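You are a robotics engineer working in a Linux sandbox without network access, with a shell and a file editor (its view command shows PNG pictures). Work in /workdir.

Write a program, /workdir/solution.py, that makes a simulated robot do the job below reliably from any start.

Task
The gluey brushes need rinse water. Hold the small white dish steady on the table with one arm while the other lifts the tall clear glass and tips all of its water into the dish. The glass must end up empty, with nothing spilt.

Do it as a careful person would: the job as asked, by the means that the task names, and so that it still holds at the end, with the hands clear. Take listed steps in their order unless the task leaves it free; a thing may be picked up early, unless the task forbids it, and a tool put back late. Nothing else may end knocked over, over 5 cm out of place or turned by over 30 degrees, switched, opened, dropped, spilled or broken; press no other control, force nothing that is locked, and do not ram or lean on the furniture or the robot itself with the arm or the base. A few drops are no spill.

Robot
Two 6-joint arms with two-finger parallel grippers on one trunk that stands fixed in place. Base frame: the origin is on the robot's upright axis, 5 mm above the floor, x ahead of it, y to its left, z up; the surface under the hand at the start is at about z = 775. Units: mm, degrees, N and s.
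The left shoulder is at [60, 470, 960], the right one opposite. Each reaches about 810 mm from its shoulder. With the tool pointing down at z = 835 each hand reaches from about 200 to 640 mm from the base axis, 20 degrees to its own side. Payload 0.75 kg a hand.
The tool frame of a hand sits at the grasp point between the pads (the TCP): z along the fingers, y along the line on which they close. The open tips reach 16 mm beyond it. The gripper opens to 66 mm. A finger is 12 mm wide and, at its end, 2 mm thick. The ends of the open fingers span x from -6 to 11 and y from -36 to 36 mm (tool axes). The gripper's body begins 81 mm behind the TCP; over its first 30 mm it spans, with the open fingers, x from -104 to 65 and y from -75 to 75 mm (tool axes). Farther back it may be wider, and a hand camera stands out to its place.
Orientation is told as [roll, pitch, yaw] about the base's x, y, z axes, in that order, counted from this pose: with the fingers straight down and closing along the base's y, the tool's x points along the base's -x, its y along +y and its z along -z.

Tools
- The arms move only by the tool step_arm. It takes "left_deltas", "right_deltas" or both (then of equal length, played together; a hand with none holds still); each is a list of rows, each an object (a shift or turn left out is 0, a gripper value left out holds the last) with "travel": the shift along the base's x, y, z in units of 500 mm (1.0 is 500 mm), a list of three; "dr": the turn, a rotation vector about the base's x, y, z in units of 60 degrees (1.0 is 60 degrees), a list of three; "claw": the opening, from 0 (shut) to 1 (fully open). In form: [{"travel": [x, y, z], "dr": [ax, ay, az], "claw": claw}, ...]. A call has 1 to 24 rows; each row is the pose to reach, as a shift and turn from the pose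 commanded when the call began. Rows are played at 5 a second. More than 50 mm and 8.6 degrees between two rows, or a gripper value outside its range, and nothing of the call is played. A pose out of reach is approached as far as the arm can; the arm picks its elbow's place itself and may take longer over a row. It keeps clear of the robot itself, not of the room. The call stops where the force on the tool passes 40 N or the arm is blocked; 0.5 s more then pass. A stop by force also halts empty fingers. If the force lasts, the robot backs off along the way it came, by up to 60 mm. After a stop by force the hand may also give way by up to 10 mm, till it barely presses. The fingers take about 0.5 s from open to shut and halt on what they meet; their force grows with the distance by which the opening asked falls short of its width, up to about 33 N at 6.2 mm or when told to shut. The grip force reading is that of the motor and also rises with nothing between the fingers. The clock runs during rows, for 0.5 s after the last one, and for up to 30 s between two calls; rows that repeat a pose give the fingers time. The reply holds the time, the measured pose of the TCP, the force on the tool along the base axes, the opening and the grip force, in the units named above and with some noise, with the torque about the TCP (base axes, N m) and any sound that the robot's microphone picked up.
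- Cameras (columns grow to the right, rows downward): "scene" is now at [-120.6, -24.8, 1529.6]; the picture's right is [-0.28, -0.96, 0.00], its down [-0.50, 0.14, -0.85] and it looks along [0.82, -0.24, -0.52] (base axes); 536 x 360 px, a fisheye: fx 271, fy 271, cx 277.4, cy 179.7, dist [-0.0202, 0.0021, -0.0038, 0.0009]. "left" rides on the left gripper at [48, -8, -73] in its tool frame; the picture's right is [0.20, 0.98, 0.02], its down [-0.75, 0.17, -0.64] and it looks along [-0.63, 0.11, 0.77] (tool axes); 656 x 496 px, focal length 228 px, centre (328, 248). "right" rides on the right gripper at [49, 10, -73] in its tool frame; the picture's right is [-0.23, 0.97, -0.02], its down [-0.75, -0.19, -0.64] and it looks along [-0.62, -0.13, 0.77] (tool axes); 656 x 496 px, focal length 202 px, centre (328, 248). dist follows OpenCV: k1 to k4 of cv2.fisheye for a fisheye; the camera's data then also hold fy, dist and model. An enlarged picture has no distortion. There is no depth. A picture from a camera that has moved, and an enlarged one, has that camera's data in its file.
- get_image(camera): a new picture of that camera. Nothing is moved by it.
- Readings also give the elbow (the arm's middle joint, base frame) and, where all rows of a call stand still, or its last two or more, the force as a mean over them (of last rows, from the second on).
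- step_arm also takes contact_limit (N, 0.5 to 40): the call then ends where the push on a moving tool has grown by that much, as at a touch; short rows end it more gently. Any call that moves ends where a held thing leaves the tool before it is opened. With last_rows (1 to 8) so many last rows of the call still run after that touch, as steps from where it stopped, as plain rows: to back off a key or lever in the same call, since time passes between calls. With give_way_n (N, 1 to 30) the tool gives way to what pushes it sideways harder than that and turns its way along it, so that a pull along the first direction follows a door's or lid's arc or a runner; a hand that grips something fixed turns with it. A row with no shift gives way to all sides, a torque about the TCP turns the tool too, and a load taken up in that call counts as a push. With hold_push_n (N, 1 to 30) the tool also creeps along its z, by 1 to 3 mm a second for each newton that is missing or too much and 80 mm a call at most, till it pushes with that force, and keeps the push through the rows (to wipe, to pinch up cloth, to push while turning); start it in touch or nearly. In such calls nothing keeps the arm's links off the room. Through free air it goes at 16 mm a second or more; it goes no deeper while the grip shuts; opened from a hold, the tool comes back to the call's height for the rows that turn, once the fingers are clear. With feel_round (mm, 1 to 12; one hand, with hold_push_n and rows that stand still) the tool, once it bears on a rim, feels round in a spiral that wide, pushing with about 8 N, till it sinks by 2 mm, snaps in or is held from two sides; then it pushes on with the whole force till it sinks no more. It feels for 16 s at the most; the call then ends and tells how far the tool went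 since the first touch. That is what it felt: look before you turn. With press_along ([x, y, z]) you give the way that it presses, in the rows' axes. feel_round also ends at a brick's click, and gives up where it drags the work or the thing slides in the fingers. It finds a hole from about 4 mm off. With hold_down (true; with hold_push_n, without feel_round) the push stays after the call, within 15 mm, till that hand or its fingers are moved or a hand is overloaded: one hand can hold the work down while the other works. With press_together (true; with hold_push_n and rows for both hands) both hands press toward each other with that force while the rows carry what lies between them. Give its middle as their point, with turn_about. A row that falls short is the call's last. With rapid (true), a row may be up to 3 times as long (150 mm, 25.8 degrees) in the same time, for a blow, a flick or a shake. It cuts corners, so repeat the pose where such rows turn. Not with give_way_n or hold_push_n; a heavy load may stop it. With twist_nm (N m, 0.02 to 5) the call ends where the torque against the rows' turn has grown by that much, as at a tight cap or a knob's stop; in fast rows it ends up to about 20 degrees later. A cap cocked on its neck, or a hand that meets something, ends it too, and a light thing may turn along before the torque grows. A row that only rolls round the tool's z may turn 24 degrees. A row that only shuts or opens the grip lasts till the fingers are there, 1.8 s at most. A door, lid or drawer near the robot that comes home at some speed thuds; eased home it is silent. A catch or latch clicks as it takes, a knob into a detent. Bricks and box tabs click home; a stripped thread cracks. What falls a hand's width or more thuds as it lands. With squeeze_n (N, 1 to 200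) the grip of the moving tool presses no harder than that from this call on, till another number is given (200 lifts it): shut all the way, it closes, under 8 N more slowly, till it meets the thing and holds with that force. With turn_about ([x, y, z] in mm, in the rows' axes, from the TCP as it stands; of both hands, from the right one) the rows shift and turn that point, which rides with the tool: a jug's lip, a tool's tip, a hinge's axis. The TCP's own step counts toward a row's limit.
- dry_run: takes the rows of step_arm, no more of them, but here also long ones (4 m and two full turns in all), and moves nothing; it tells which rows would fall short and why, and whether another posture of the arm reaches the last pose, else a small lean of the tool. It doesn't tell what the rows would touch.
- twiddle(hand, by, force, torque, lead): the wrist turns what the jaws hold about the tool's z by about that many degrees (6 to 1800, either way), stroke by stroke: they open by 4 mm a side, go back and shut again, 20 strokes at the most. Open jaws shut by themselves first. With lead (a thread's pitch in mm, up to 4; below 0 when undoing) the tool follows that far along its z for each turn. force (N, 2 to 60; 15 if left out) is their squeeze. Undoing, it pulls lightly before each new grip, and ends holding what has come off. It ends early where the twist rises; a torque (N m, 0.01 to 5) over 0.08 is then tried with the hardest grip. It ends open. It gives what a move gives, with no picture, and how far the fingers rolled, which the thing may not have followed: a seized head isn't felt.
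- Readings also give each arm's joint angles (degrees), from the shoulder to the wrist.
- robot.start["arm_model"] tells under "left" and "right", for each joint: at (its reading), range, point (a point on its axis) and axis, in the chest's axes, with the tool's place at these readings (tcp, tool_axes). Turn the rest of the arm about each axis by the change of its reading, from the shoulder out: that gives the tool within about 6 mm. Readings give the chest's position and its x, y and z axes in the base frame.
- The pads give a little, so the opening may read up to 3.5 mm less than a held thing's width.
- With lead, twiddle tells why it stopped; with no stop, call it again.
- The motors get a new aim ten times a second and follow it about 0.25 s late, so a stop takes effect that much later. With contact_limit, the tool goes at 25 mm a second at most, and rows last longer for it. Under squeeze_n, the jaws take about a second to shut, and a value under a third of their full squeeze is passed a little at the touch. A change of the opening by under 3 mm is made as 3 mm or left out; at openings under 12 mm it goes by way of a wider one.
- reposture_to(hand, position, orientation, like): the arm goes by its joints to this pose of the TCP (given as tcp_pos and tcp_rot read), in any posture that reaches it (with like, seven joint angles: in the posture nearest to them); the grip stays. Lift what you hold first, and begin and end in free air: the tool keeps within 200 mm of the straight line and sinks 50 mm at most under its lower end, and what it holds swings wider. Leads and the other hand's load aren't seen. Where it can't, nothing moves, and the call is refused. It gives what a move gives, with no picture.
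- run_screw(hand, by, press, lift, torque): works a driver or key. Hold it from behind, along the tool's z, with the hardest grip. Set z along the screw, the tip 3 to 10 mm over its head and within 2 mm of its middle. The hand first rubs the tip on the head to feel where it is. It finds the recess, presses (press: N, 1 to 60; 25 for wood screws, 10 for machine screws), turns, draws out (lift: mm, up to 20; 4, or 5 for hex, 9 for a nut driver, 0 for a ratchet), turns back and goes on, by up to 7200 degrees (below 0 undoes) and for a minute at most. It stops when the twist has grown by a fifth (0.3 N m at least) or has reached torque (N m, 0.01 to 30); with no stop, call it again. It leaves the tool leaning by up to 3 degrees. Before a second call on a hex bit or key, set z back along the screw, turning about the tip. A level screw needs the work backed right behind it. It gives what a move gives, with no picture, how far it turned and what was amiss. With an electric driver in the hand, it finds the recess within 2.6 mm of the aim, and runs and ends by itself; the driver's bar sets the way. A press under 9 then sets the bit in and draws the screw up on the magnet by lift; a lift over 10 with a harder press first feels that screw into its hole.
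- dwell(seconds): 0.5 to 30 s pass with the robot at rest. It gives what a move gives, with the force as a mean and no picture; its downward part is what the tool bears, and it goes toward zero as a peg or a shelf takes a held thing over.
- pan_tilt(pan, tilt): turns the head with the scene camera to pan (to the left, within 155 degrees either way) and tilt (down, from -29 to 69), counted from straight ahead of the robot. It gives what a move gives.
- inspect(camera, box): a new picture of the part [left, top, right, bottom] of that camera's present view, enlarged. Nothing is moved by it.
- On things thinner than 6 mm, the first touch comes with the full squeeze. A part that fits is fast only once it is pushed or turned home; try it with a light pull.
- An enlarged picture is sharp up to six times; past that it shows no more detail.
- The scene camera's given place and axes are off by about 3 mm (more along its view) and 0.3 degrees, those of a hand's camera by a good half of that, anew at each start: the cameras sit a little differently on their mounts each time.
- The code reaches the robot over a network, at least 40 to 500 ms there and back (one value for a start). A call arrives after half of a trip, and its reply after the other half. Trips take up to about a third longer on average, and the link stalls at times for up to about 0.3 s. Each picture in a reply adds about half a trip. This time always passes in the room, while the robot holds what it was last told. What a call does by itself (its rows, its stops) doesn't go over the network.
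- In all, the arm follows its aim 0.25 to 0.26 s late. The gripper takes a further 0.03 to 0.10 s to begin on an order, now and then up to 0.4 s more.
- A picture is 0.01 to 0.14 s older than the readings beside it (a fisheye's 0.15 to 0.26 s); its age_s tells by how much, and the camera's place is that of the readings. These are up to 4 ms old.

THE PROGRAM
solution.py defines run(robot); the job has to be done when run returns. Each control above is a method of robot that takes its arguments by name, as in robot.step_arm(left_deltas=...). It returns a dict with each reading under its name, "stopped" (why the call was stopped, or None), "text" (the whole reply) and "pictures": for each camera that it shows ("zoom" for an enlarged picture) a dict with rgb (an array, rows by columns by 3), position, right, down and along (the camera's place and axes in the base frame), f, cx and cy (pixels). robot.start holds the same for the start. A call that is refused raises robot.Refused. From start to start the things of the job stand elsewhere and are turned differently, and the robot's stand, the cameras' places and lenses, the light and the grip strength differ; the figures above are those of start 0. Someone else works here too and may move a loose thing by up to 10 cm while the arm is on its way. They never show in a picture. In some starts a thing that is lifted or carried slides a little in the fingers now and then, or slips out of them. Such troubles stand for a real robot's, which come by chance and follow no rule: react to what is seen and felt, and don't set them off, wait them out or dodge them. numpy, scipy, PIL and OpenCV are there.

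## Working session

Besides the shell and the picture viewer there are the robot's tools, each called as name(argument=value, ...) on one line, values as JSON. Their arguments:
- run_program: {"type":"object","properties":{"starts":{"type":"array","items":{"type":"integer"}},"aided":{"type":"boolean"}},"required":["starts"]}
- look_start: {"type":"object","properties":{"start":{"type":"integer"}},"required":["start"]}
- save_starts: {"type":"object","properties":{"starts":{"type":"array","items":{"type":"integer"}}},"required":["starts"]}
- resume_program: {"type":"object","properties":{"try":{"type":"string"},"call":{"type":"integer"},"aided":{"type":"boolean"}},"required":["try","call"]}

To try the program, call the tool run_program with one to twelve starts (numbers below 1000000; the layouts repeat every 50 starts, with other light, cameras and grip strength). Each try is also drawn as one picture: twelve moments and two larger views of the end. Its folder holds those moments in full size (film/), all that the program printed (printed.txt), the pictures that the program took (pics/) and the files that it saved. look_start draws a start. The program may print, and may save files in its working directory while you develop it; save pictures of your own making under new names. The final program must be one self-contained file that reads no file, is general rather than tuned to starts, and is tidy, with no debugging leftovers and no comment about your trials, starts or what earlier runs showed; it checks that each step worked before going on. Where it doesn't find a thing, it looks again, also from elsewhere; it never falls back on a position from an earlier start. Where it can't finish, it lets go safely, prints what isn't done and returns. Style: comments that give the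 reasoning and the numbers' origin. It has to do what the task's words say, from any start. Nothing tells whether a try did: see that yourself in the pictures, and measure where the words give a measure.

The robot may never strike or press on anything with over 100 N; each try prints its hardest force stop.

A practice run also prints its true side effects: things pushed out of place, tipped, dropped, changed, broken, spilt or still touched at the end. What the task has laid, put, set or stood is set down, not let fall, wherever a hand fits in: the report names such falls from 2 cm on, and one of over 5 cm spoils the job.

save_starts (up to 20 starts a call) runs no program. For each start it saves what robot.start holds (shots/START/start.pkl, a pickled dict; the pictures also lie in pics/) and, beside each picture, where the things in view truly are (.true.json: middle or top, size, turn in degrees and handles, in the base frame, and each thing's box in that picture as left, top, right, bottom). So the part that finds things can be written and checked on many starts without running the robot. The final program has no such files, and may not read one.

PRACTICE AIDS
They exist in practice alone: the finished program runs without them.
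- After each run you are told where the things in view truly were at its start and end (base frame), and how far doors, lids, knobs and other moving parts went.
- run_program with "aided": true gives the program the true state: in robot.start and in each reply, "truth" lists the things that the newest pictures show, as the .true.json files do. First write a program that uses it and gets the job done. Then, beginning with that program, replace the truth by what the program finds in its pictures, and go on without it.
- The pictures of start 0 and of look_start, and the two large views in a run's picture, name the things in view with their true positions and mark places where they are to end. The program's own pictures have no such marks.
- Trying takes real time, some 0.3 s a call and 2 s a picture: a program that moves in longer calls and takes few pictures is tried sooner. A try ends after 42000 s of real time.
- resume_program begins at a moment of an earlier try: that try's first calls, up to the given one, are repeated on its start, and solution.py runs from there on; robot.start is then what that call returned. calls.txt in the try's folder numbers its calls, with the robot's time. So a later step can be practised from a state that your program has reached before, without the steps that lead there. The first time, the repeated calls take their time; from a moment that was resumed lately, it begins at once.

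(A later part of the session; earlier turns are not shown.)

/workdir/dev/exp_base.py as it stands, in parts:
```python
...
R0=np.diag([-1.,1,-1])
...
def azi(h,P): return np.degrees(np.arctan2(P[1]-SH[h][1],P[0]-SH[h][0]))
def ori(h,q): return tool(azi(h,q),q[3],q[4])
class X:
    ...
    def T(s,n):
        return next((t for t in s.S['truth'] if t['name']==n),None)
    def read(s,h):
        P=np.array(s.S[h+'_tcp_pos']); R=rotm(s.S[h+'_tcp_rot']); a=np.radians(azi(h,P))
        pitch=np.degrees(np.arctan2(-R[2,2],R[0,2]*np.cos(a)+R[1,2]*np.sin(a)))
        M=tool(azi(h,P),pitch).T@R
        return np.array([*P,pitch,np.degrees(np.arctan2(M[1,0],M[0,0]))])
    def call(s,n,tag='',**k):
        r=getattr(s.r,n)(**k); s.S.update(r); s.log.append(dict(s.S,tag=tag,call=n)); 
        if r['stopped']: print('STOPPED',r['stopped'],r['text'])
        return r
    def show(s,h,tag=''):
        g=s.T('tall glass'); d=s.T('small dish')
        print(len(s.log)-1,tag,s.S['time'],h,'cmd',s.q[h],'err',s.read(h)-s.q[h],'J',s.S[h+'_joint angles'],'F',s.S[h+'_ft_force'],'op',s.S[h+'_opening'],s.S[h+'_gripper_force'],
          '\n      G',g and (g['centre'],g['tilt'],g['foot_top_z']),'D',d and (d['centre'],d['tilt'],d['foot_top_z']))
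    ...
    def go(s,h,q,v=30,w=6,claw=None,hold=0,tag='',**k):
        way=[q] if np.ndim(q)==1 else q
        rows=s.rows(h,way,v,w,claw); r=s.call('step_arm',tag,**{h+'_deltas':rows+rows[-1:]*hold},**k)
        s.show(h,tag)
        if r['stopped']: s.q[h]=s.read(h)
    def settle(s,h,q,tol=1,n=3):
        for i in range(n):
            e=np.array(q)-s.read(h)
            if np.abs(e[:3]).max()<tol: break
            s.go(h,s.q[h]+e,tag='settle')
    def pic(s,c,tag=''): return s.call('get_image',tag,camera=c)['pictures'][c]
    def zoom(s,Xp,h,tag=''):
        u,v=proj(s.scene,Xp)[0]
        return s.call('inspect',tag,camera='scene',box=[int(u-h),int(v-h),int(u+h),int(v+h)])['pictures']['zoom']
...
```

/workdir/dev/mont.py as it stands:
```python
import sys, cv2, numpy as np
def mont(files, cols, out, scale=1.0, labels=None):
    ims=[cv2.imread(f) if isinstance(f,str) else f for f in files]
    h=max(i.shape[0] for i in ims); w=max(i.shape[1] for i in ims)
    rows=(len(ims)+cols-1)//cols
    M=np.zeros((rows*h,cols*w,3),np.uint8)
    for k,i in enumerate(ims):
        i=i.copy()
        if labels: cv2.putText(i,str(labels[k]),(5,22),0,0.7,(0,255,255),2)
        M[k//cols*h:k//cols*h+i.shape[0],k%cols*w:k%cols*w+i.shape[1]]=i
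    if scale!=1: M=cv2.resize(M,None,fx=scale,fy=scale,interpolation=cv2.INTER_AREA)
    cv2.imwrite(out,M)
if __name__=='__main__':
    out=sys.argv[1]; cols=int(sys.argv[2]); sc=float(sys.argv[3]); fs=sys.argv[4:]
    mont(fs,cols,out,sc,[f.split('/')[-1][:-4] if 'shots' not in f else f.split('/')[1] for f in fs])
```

View /workdir/dev/m1.png

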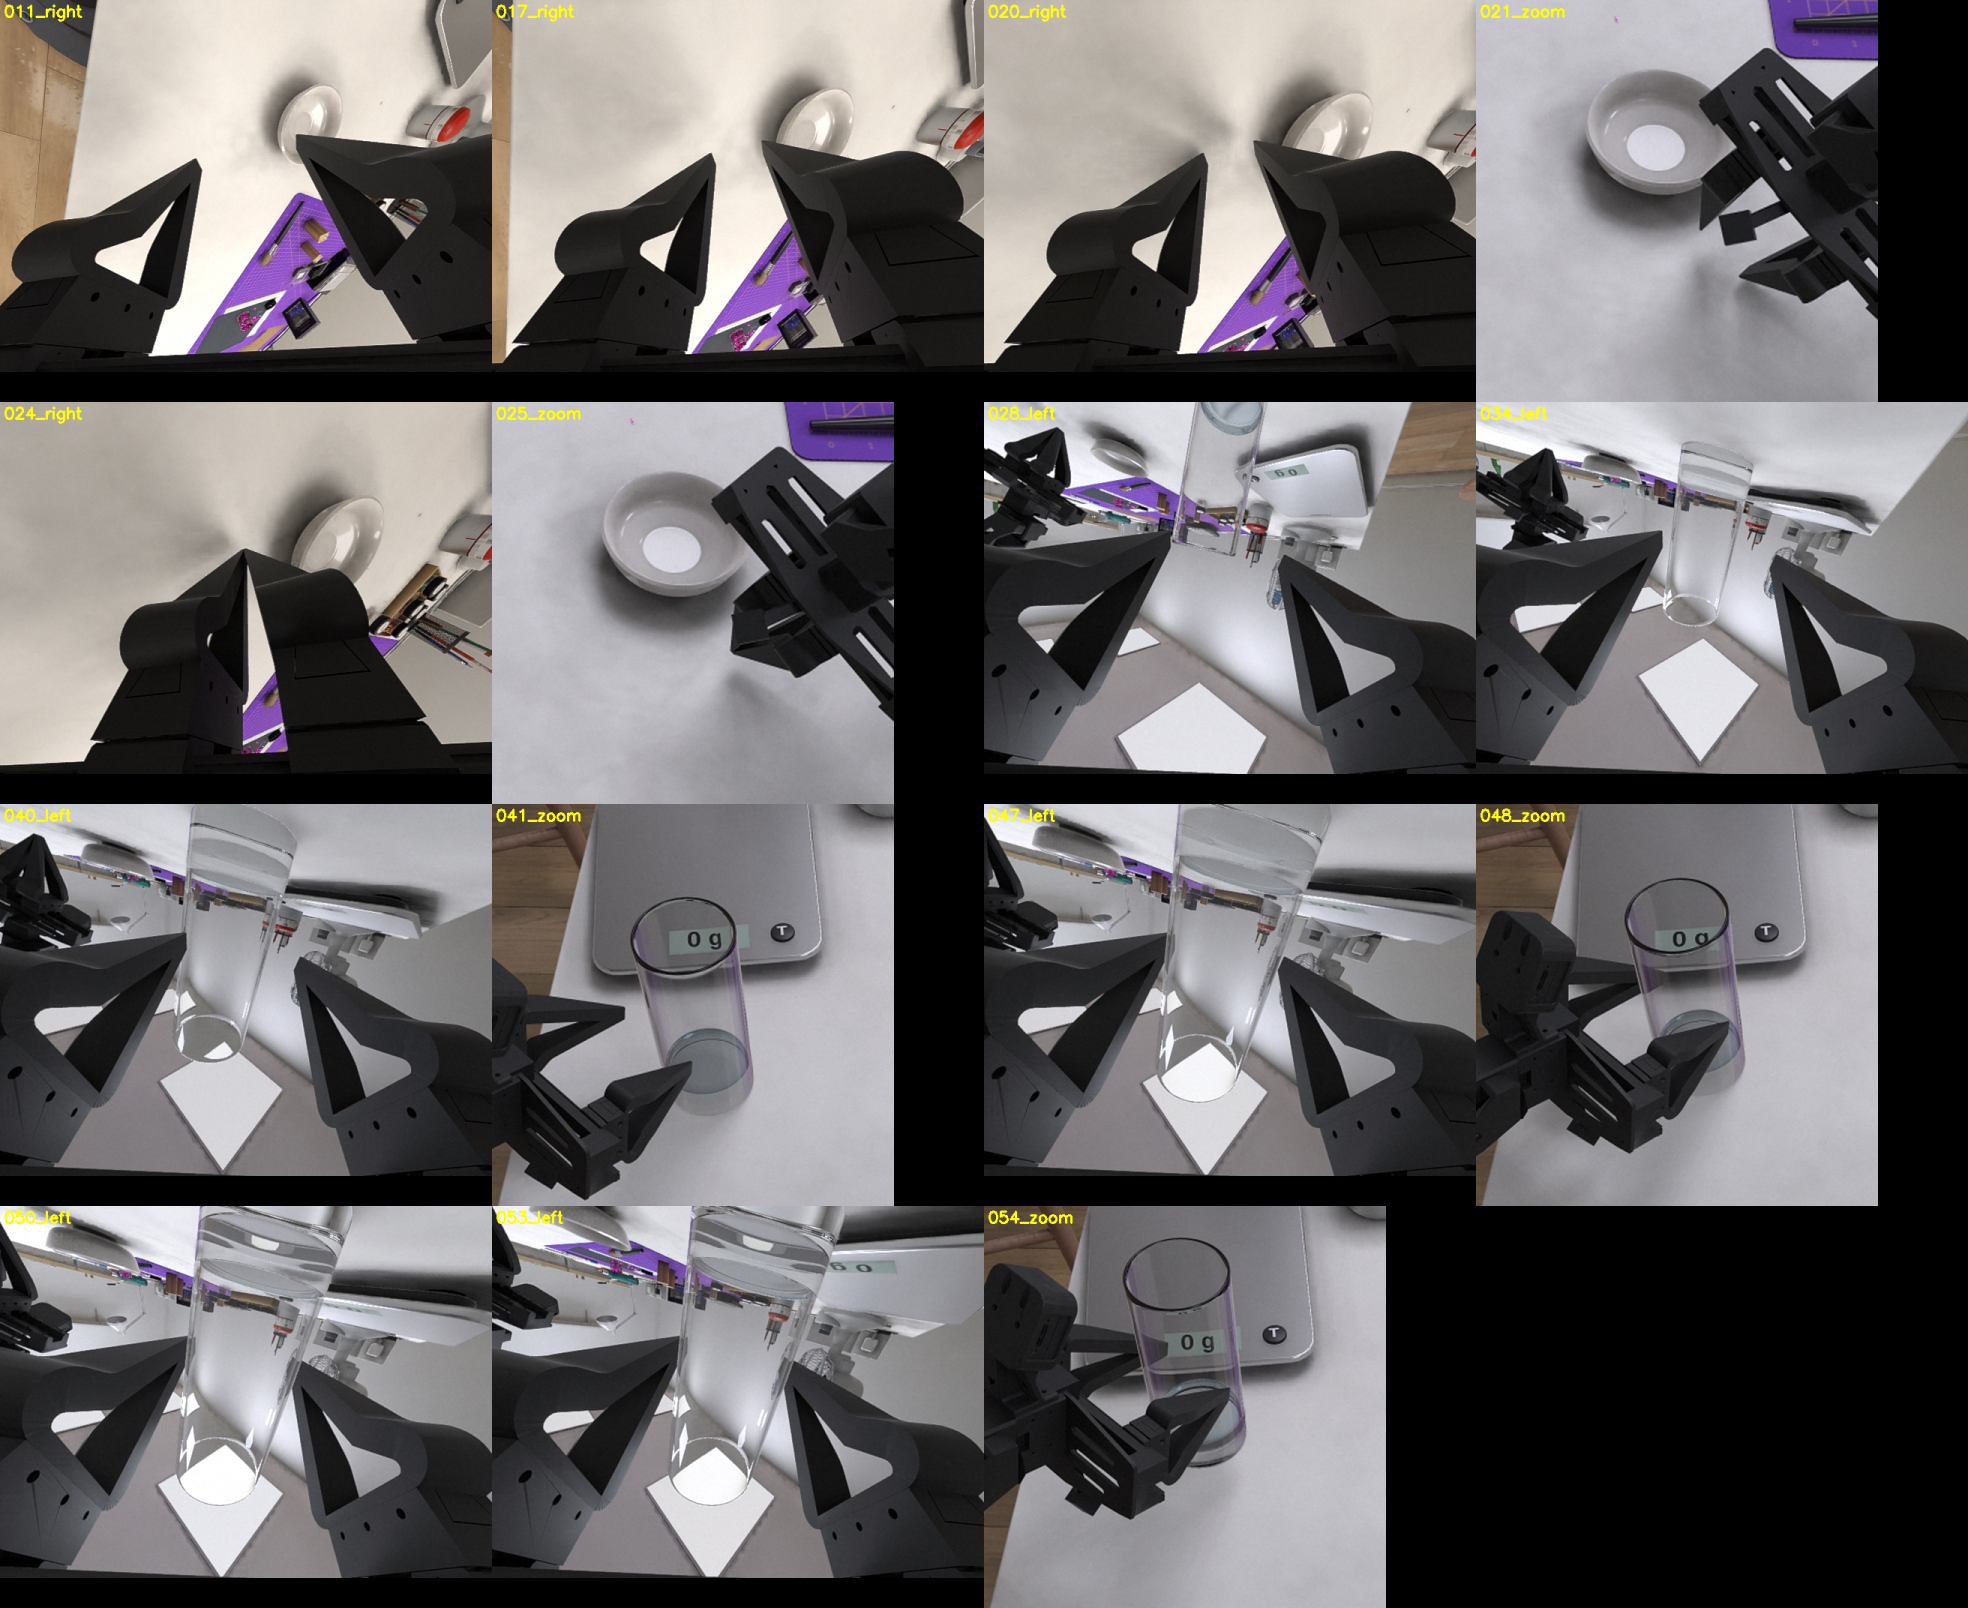

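```bash
cd /workdir && cat dev/exp_base.py - > solution.py <<'E'
def main(x):
    g=np.array(x.T('tall glass')['centre']); d=np.array(x.T('small dish')['centre']); z0=g[2]-75
    for h,q in (('left',[400,400,1060,45,0]),('right',[350,-400,1060,65,45])):
        q=np.array(q,float)
        r=x.call('reposture_to',hand=h,position=list(q[:3]),orientation=list(Rot.from_matrix(ori(h,q)@R0).as_euler('xyz',degrees=True)),like=x.S[h+'_joint angles'])
        x.q[h]=q; x.show(h,'park')
    x.call('pan_tilt',pan=0,tilt=52); x.scene=x.pic('scene')
    for k in range(2):
        d=np.array(x.T('small dish')['centre'])
        a=np.radians(azi('right',d)); e=np.array([np.cos(a),np.sin(a),0])
        q=np.array([*(d-43*e)[:2],z0+31,65,90]); zt=np.r_[ori('right',q)[:,2],0,0]
        x.go('right',q-zt*70,hold=5)
    x.pic('right')
    x.go('right',q-zt*30,v=10,claw=0.5); x.settle('right',q-zt*30,n=1); x.pic('right')
    x.go('right',x.q['right']+zt*30,v=6); x.pic('right'); x.zoom(d,30)
    x.go('right',x.q['right'],claw=0,squeeze_n=8,tag='pinch'); x.pic('right'); x.zoom(d,30)
    # glass
    a=np.radians(azi('left',g)); e=np.array([np.cos(a),np.sin(a),0,0,0])
    q=np.array([g[0]-3,g[1]-3,z0+80,12,0])
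    x.go('left',q-90*e+[0,0,90,15,0])
    x.go('left',q-70*e,v=15); x.pic('left')
    x.go('left',q+4*e,v=5); 
    x.go('left',x.q['left'],claw=0,squeeze_n=200,tag='grip'); x.pic('left')
    q0=x.read('left'); Rg=ori('left',q0); hg=q0[2]-z0
    x.go('left',x.q['left']+[0,0,60,0,0],v=8,tag='lift')
    d=np.array(x.T('small dish')['centre'])
    def pose(phi,short,height):
        q=np.array([d[0],d[1],z0+110,q0[3],phi])
        for i in range(5):
            ax=ori('left',q)@Rg.T@[0,0,1]; dn=np.array([0,0,-1.])+ax*ax[2]; dn/=np.linalg.norm(dn)
            u=ax*[1,1,0]; u/=np.linalg.norm(u)
            q[:3]=np.r_[d[:2],z0+height]-u*short-ax*(150-hg)-dn*32
        return q
    x.go('left',pose(20,35,190),v=20,tag='carry'); x.zoom(d+[30,0,60],45); x.pic('right')
    for phi,sh,hh in ((60,20,110),(78,15,70),(84,15,60),(88,15,58),(92,15,55),(100,12,55),(112,12,55)):
        q=pose(phi,sh,hh)
        x.go('left',q+[0,0,8,0,0],v=10,w=4 if phi<80 else 1,tag=f'pour{phi}',hold=2); x.zoom(d+[30,0,60],45); x.pic('right')
    x.pic('left')
    x.go('left',[pose(60,25,120),pose(1,60,190)],v=20,w=6,tag='back'); x.zoom(d+[30,0,60],45); x.pic('right'); x.pic('left')
    x.go('left',q0+[0,0,45,0,0],v=20)
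    x.go('left',q0+[0,0,10,0,0],v=5)
    x.go('left',q0+[0,0,0,0,0],v=3)
    x.go('left',q0+[0,0,-5,0,0],v=3)
    x.go('left',x.q['left'],claw=1,tag='open')
    x.go('left',x.q['left']-70*e,v=8)
    x.go('right',x.q['right'],claw=0.4,tag='open')
    x.go('right',x.q['right']-zt*100,v=10)
    x.go('left',[400,400,1060,45,0]); x.go('right',[350,-400,1060,65,45])
    x.zoom(g,40); x.zoom(d,30)
E
```

```text
(no output)
```

run_program(starts=[0], aided=true)

```text
start 0: the program ran to its end; ended at 100 s after 64 calls; force stops 2, the hardest at 40 N; side effects: spilled 28 ml or g; something was spilt; picture: runs/005_start0/film.png
truly, at the start (base frame, mm): tall glass middle [410.0, 122.0, 850.0], turned -63.0 degrees; small dish middle [373.0, -145.0, 790.0], turned 79.0 degrees; soft mop brush middle [528.0, -324.0, 783.0], turned -170.0 degrees; heart stamp middle [595.0, -290.0, 799.0], turned -149.0 degrees; jar lid middle [660.0, -193.0, 798.0], turned -65.0 degrees
truly, at the end (base frame, mm): tall glass middle [416.0, 120.0, 850.0], turned -36.0 degrees; small dish middle [373.0, -144.0, 790.0], turned 79.0 degrees; soft mop brush middle [528.0, -324.0, 783.0], turned -170.0 degrees; heart stamp middle [595.0, -290.0, 799.0], turned -149.0 degrees; ring stamp middle [645.0, -355.0, 799.0], turned -20.0 degrees; kitchen scale middle [614.0, 141.0, 784.0], turned -84.0 degrees; jar lid middle [660.0, -193.0, 798.0], turned -65.0 degrees
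truly, parts that move: dial turns from 0 (shut) to 355 (open) degrees: 0 at the start, 0 to 0 on the way, 0 at the end; kitchen scale tare button slides from 0 (shut) to 2 (open) mm: -0 at the start, -0 to -0 on the way, -0 at the end
1195.9]
right_tcp_pos: [343.6, -174.4, 805.6]
right_tcp_rot: [24.9, -0.1, -43.6]
right_ft_force: [2.9, 3.1, 1.6]
right_ft_torque: [-0.32, 0.3, 0.04]
right_opening: 4.8
right_gripper_force: 7.4
right_joint angles: [46.1, 17.6, 0.0, 126.0, 0.5, 11.5, 89.1]
right_elbow: [162.0, -364.1, 1228.0]
left joints allow a turn about the tool's z of: [170.0, -170.0]
chest position: [0.0, -0.0, 960.0]
chest axes: [[1.0, 0.0, 0.0], [0.0, 1.0, 0.0], [0.0, 0.0, 1.0]]
head pan, tilt: [0.0, 51.9]
stops so far: 2, the hardest at 40 N
stopped in row 16 (left hand): the force on the tool passed its limit at 40 N (the readings are from after the stop); the commanded pose is now the measured one
56  85.5 left cmd [406.3 118.4 845.8  12.9   0.3] err [ 3.2 -8.  46.5 -6.2  0.5] J [45.7, 28.4, 0.0, 130.5, -0.3, -62.2, -0.8] F [2.9, -2.2, 1.4] op 58.7 32.6 
      G ([416.0, 119.0, 850.0], 1, [775.0, 926.0]) D ([372.0, -145.0, 791.0], 2, [774.0, 808.0])
57 open 86.7 left cmd [409.5 110.4 892.3   6.7   0.8] err [ 0.   0.   0.   0.  -0.2] J [45.7, 28.4, 0.0, 130.5, -0.3, -62.2, -0.6] F [1.8, -1.3, -0.1] op 65.9 0.0 
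      G ([416.0, 120.0, 850.0], 0, [775.0, 925.0]) D ([372.0, -145.0, 791.0], 2, [774.0, 808.0])
58  89.4 left cmd [359.9 159.8 892.3   6.7   0.8] err [-0.1 -1.5 -7.1  1.1 -0.4] J [46.1, 24.8, 0.0, 144.7, 0.1, -71.6, -0.5] F [5.7, -7.5, -15.0] op 65.9 0.1 
      G ([416.0, 120.0, 850.0], 0, [775.0, 925.0]) D ([372.0, -145.0, 791.0], 2, [774.0, 807.0])
59 open 90.6 right cmd [ 347.9 -171.2  810.2   64.    89.8] err [-4.6 -3.8 -5.1  1.4 -0.2] J [46.1, 17.6, 0.0, 126.0, 0.5, 11.8, 89.1] F [-1.3, -0.5, 1.8] op 26.8 0.0 
      G ([416.0, 120.0, 850.0], 0, [775.0, 925.0]) D ([373.0, -144.0, 790.0], 0, [775.0, 804.0])
60  93.5 right cmd [ 318.6 -201.6  900.8   64.    89.8] err [-2.6 -0.7 -8.7  1.5 -0.1] J [46.2, -1.2, 0.0, 129.8, 0.2, 26.9, 89.5] F [10.2, 10.2, -5.1] op 26.8 0.1 
      G ([416.0, 120.0, 850.0], 0, [775.0, 925.0]) D ([373.0, -144.0, 790.0], 0, [775.0, 804.0])
61  96.4 left cmd [ 400.  400. 1060.   45.    0.] err [-0.5 -1.7 -6.1  1.  -0.2] J [12.0, -27.6, 0.0, 128.3, -0.4, 35.4, 0.5] F [1.0, -1.6, -9.8] op 65.9 0.0 
      G ([416.0, 120.0, 850.0], 0, [775.0, 925.0]) D ([373.0, -144.0, 790.0], 0, [775.0, 804.0])
62  99.1 right cmd [ 350. -400. 1060.   65.   45.] err [ -2.7   0.4 -11.    2.4   0.1] J [13.8, -26.4, 0.0, 120.6, 0.0, 63.2, 45.0] F [2.9, 2.1, -8.9] op 26.8 0.0 
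      G ([416.0, 120.0, 850.0], 0, [775.0, 925.0]) D ([373.0, -144.0, 790.0], 0, [775.0, 804.0])
```

```bash
cd /workdir && grep -E "cmd|  G |stopped in|STOPPED" runs/005_start0/printed.txt | cut -c1-200 | head -60; python3 dev/mont.py dev/m1.png 5 0.7 $(ls runs/005_start0/pics/*zoom.png); python3 dev/mont.py dev/m2.png 4 0.6 $(ls runs/005_start0/pics/*{right,left}.png | grep -v 000_)
```

```text
1 park 2.1 left cmd [ 400.  400. 1060.   45.    0.] err [ 2.  -1.7 -8.8  1.8 -0.2] J [12.0, -26.7, 0.0, 127.8, -0.5, 35.8, 0.7] F [13.9, -4.8, 4.3] op 65.9 0.0 
      G ([410.0, 122.0, 850.0], 0, [775.0, 925.0]) D ([373.0, -145.0, 790.0], 0, [775.0, 804.0])
2 park 4.1 right cmd [ 350. -400. 1060.   65.   45.] err [ 2.2  1.3 -6.7  1.8  0. ] J [13.6, -25.9, 0.0, 119.5, 0.2, 63.2, 44.8] F [10.8, 3.8, 6.1] op 65.9 0.1 
      G ([410.0, 122.0, 850.0], 0, [775.0, 925.0]) D ([373.0, -145.0, 790.0], 0, [775.0, 804.0])
5  10.0 right cmd [ 322.7 -197.3  869.4   65.    90. ] err [-4.2 -5.3 -5.2  1.  -0.2] J [46.0, 3.2, 0.0, 131.2, -0.1, 21.6, 90.0] F [-7.5, -10.2, 2.7] op 65.9 0.0 
      G ([410.0, 122.0, 850.0], 0, [775.0, 925.0]) D ([373.0, -145.0, 790.0], 0, [775.0, 804.0])
6  12.1 right cmd [ 322.7 -197.3  869.4   65.    90. ] err [-4.2 -5.3 -5.2  1.  -0.2] J [46.0, 3.2, 0.0, 131.2, -0.1, 21.6, 90.0] F [-7.2, -10.0, 2.6] op 65.9 0.0 
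      G ([410.0, 122.0, 850.0], 0, [775.0, 925.0]) D ([373.0, -145.0, 790.0], 0, [775.0, 804.0])
8  14.4 right cmd [ 334.4 -185.1  833.2   65.    90. ] err [-4.8 -4.8 -4.2  1.   0.2] J [46.0, 11.2, 0.0, 129.2, 0.9, 15.6, 89.1] F [-8.9, -8.4, 4.0] op 33.1 0.0 
      G ([410.0, 122.0, 850.0], 0, [775.0, 925.0]) D ([373.0, -145.0, 790.0], 0, [775.0, 804.0])
9 settle 15.5 right cmd [ 339.2 -180.3  837.4   64.    89.8] err [-3.7 -4.4 -4.2  1.   0.2] J [46.0, 11.4, 0.0, 128.2, -0.5, 15.5, 90.4] F [-7.9, -10.2, 1.9] op 33.1 0.1 
      G ([410.0, 122.0, 850.0], 0, [775.0, 925.0]) D ([373.0, -145.0, 790.0], 0, [775.0, 804.0])
11  18.0 right cmd [ 347.9 -171.2  810.2   64.    89.8] err [-4.5 -5.3 -4.5  1.4  0.2] J [46.1, 17.4, 0.0, 126.2, -0.9, 11.9, 91.0] F [-8.3, -9.3, 5.9] op 33.1 0.0 
      G ([410.0, 122.0, 850.0], 0, [775.0, 925.0]) D ([373.0, -145.0, 790.0], 0, [775.0, 804.0])
14 pinch 22.2 right cmd [ 347.9 -171.2  810.2   64.    89.8] err [-4.1 -2.9 -4.3  0.9 -0.2] J [46.1, 17.5, 0.0, 126.0, 0.6, 11.4, 89.0] F [-8.3, -7.3, 2.9] op 4.8 7.2 
      G ([410.0, 122.0, 850.0], 0, [775.0, 925.0]) D ([373.0, -145.0, 791.0], 2, [774.0, 807.0])
17  26.0 left cmd [343.2 182.5 945.   27.    0. ] err [ 1.3  1.9 -0.2  0.3 -0. ] J [45.2, -5.5, 0.0, 144.9, 0.5, -22.0, -0.4] F [0.8, 0.3, 9.4] op 65.9 0.1 
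      G ([410.0, 122.0, 850.0], 0, [775.0, 925.0]) D ([373.0, -145.0, 791.0], 2, [774.0, 807.0])
18  28.2 left cmd [357.4 168.4 855.   12.    0. ] err [-3.4  2.6 -3.3  1.4 -0. ] J [45.4, 28.2, 0.0, 145.9, -0.1, -70.7, 0.0] F [-5.8, 4.5, 10.8] op 65.9 0.0 
      G ([410.0, 122.0, 850.0], 0, [775.0, 925.0]) D ([373.0, -145.0, 791.0], 2, [774.0, 807.0])
20  32.6 left cmd [409.8 116.2 855.   12.    0. ] err [-3.4  2.6 -4.1  0.9  0.3] J [45.3, 32.2, 0.0, 130.7, -0.3, -60.0, -0.2] F [-7.8, 9.2, 7.9] op 65.9 0.1 
      G ([419.0, 119.0, 850.0], 0, [775.0, 925.0]) D ([373.0, -145.0, 791.0], 2, [774.0, 807.0])
21 grip 34.4 left cmd [409.8 116.2 855.   12.    0. ] err [-3.5  2.2 -4.2  0.9  0.3] J [45.4, 32.2, 0.0, 130.6, -0.2, -60.0, -0.2] F [-9.3, 8.5, 9.3] op 60.4 33.2 
      G ([421.0, 121.0, 850.0], 0, [775.0, 925.0]) D ([373.0, -145.0, 791.0], 2, [774.0, 807.0])
23 lift 37.3 left cmd [409.8 116.2 915.   12.    0. ] err [ -2.4   1.8 -24.4   3.1   0.4] J [45.3, 23.0, 0.0, 131.4, -0.1, -49.3, -0.4] F [9.3, -8.4, -18.8] op 60.0 31.3 
      G ([420.0, 122.0, 889.0], 1, [813.0, 965.0]) D ([373.0, -145.0, 791.0], 2, [774.0, 807.0])
24 carry 40.4 left cmd [448.8 -97.2 905.5  12.9  20. ] err [ 0.4  4.8 -5.4  0.6  0.2] J [55.3, 44.7, 0.0, 83.3, -0.1, -24.4, -20.2] F [-10.0, 17.4, 7.4] op 61.0 33.4 
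      G ([464.0, -76.0, 855.0], 19, [770.0, 940.0]) D ([373.0, -145.0, 791.0], 2, [774.0, 807.0])
27 pour60 44.6 left cmd [461.3 -98.2 880.9  12.9  60. ] err [ -5.6   0.7 -11.4   1.6  -0.1] J [55.1, 49.4, 0.0, 80.0, 0.0, -25.0, -60.0] F [-13.1, 15.3, 6.1] op 60.4 31.6 
      G ([488.0, -70.0, 840.0], 57, [767.0, 912.0]) D ([373.0, -145.0, 791.0], 2, [774.0, 807.0])
30 pour78 47.9 left cmd [ 459.3 -105.6  865.3   12.9   78. ] err [ -2.6   6.  -19.4   2.4  -1.1] J [55.2, 52.6, 0.0, 78.2, 0.2, -25.5, -77.1] F [-11.9, 17.6, 5.6] op 60.4 31.2 
      G ([494.0, -72.0, 825.0], 74, [768.0, 883.0]) D ([373.0, -145.0, 791.0], 2, [774.0, 807.0])
33 pour84 51.6 left cmd [ 458.6 -108.2  863.2   12.9   84. ] err [ -2.8   5.5 -20.    2.3  -0.4] J [55.4, 53.3, 0.0, 77.4, 0.2, -25.6, -83.8] F [-10.3, 14.2, 4.4] op 60.4 31.2 
      G ([495.0, -76.0, 826.0], 80, [776.0, 877.0]) D ([373.0, -145.0, 791.0], 2, [774.0, 807.0])
36 pour88 54.9 left cmd [ 457.8 -110.1  866.4   12.9   88. ] err [ -3.1   5.6 -22.5   2.4  -0.8] J [55.5, 53.3, 0.0, 77.1, 0.2, -25.2, -87.4] F [-9.1, 13.8, 2.8] op 60.4 31.1 
      G ([495.0, -78.0, 829.0], 83, [783.0, 876.0]) D ([373.0, -145.0, 791.0], 2, [774.0, 807.0])
39 pour92 58.1 left cmd [ 456.7 -112.3  868.4   12.9   92. ] err [ -2.7   6.2 -23.9   2.6  -0.9] J [55.6, 53.3, 0.0, 76.8, 0.2, -24.7, -91.4] F [-10.3, 16.2, 3.7] op 60.4 31.7 
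      G ([494.0, -80.0, 832.0], 87, [790.0, 874.0]) D ([373.0, -145.0, 791.0], 2, [774.0, 807.0])
42 pour100 62.2 left cmd [ 450.8 -118.6  878.    12.9  100. ] err [ -2.8   8.  -34.9   3.4  -0.9] J [56.2, 53.3, 0.0, 76.5, 0.0, -23.6, -99.1] F [-8.0, 12.9, -3.3] op 60.4 32.3 
      G ([489.0, -86.0, 836.0], 94, [791.0, 880.0]) D ([373.0, -145.0, 791.0], 2, [774.0, 807.0])
45 pour112 67.1 left cmd [ 443.7 -126.7  890.9   12.9  112. ] err [ -4.3   8.  -47.2   4.3  -0.5] J [57.2, 53.3, 0.0, 75.6, -0.2, -21.8, -111.4] F [-5.7, 6.7, -8.8] op 60.4 31.3 
      G ([481.0, -98.0, 843.0], 106, [785.0, 902.0]) D ([373.0, -145.0, 791.0], 2, [774.0, 807.0])
49 back 73.2 left cmd [449.4 -92.2 891.2  12.9   1. ] err [10.7  3.1  3.8 -0.9  1.8] J [54.5, 46.3, 0.0, 82.5, 0.3, -26.6, -3.1] F [15.4, -14.6, 5.7] op 59.7 29.1 
      G ([462.0, -70.0, 855.0], 25, [771.0, 939.0]) D ([373.0, -145.0, 791.0], 2, [774.0, 807.0])
53  77.8 left cmd [406.3 118.4 895.8  12.9   0.3] err [-0.5 -6.8 -3.4 -0.1  0.5] J [46.0, 24.3, 0.0, 130.9, 0.0, -52.4, -0.8] F [9.4, -12.1, -2.1] op 58.7 33.0 
      G ([412.0, 121.0, 850.0], 1, [775.0, 926.0]) D ([373.0, -145.0, 791.0], 2, [774.0, 807.0])
54  80.3 left cmd [406.3 118.4 860.8  12.9   0.3] err [ 0.9 -6.7 31.  -4.3  0.4] J [45.9, 27.1, 0.0, 131.1, -0.2, -59.5, -0.7] F [-14.1, 11.5, 36.2] op 58.7 32.6 
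      G ([413.0, 121.0, 850.0], 1, [775.0, 926.0]) D ([372.0, -145.0, 791.0], 2, [774.0, 807.0])
STOPPED stopped in row 2 (left hand): the force on the tool passed its limit at 40 N (the readings are from after the stop); the commanded pose is now the measured one time: 81.4
stopped in row 2 (left hand): the force on the tool passed its limit at 40 N (the readings are from after the stop); the commanded pose is now the measured one
55  81.4 left cmd [406.3 118.4 850.8  12.9   0.3] err [ 1.5 -7.2 41.5 -4.6  0.5] J [45.8, 27.2, 0.0, 130.9, -0.2, -59.9, -0.7] F [2.6, -2.7, 0.8] op 58.7 32.2 
      G ([414.0, 120.0, 850.0], 1, [775.0, 926.0]) D ([372.0, -145.0, 790.0], 2, [774.0, 807.0])
STOPPED stopped in row 16 (left hand): the force on the tool passed its limit at 40 N (the readings are from after the stop); the commanded pose is now the measured one time: 85.5
stopped in row 16 (left hand): the force on the tool passed its limit at 40 N (the readings are from after the stop); the commanded pose is now the measured one
56  85.5 left cmd [406.3 118.4 845.8  12.9   0.3] err [ 3.2 -8.  46.5 -6.2  0.5] J [45.7, 28.4, 0.0, 130.5, -0.3, -62.2, -0.8] F [2.9, -2.2, 1.4] op 58.7 32.6 
      G ([416.0, 119.0, 850.0], 1, [775.0, 926.0]) D ([372.0, -145.0, 791.0], 2, [774.0, 808.0])
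57 open 86.7 left cmd [409.5 110.4 892.3   6.7   0.8] err [ 0.   0.   0.   0.  -0.2] J [45.7, 28.4, 0.0, 130.5, -0.3, -62.2, -0.6] F [1.8, -1.3, -0.1] op 65.9 0.0 
      G ([416.0, 120.0, 850.0], 0, [775.0, 925.0]) D ([372.0, -145.0, 791.0], 2, [774.0, 808.0])
58  89.4 left cmd [359.9 159.8 892.3   6.7   0.8] err [-0.1 -1.5 -7.1  1.1 -0.4] J [46.1, 24.8, 0.0, 144.7, 0.1, -71.6, -0.5] F [5.7, -7.5, -15.0] op 65.9 0.1 
      G ([416.0, 120.0, 850.0], 0, [775.0, 925.0]) D ([372.0, -145.0, 791.0], 2, [774.0, 807.0])
```

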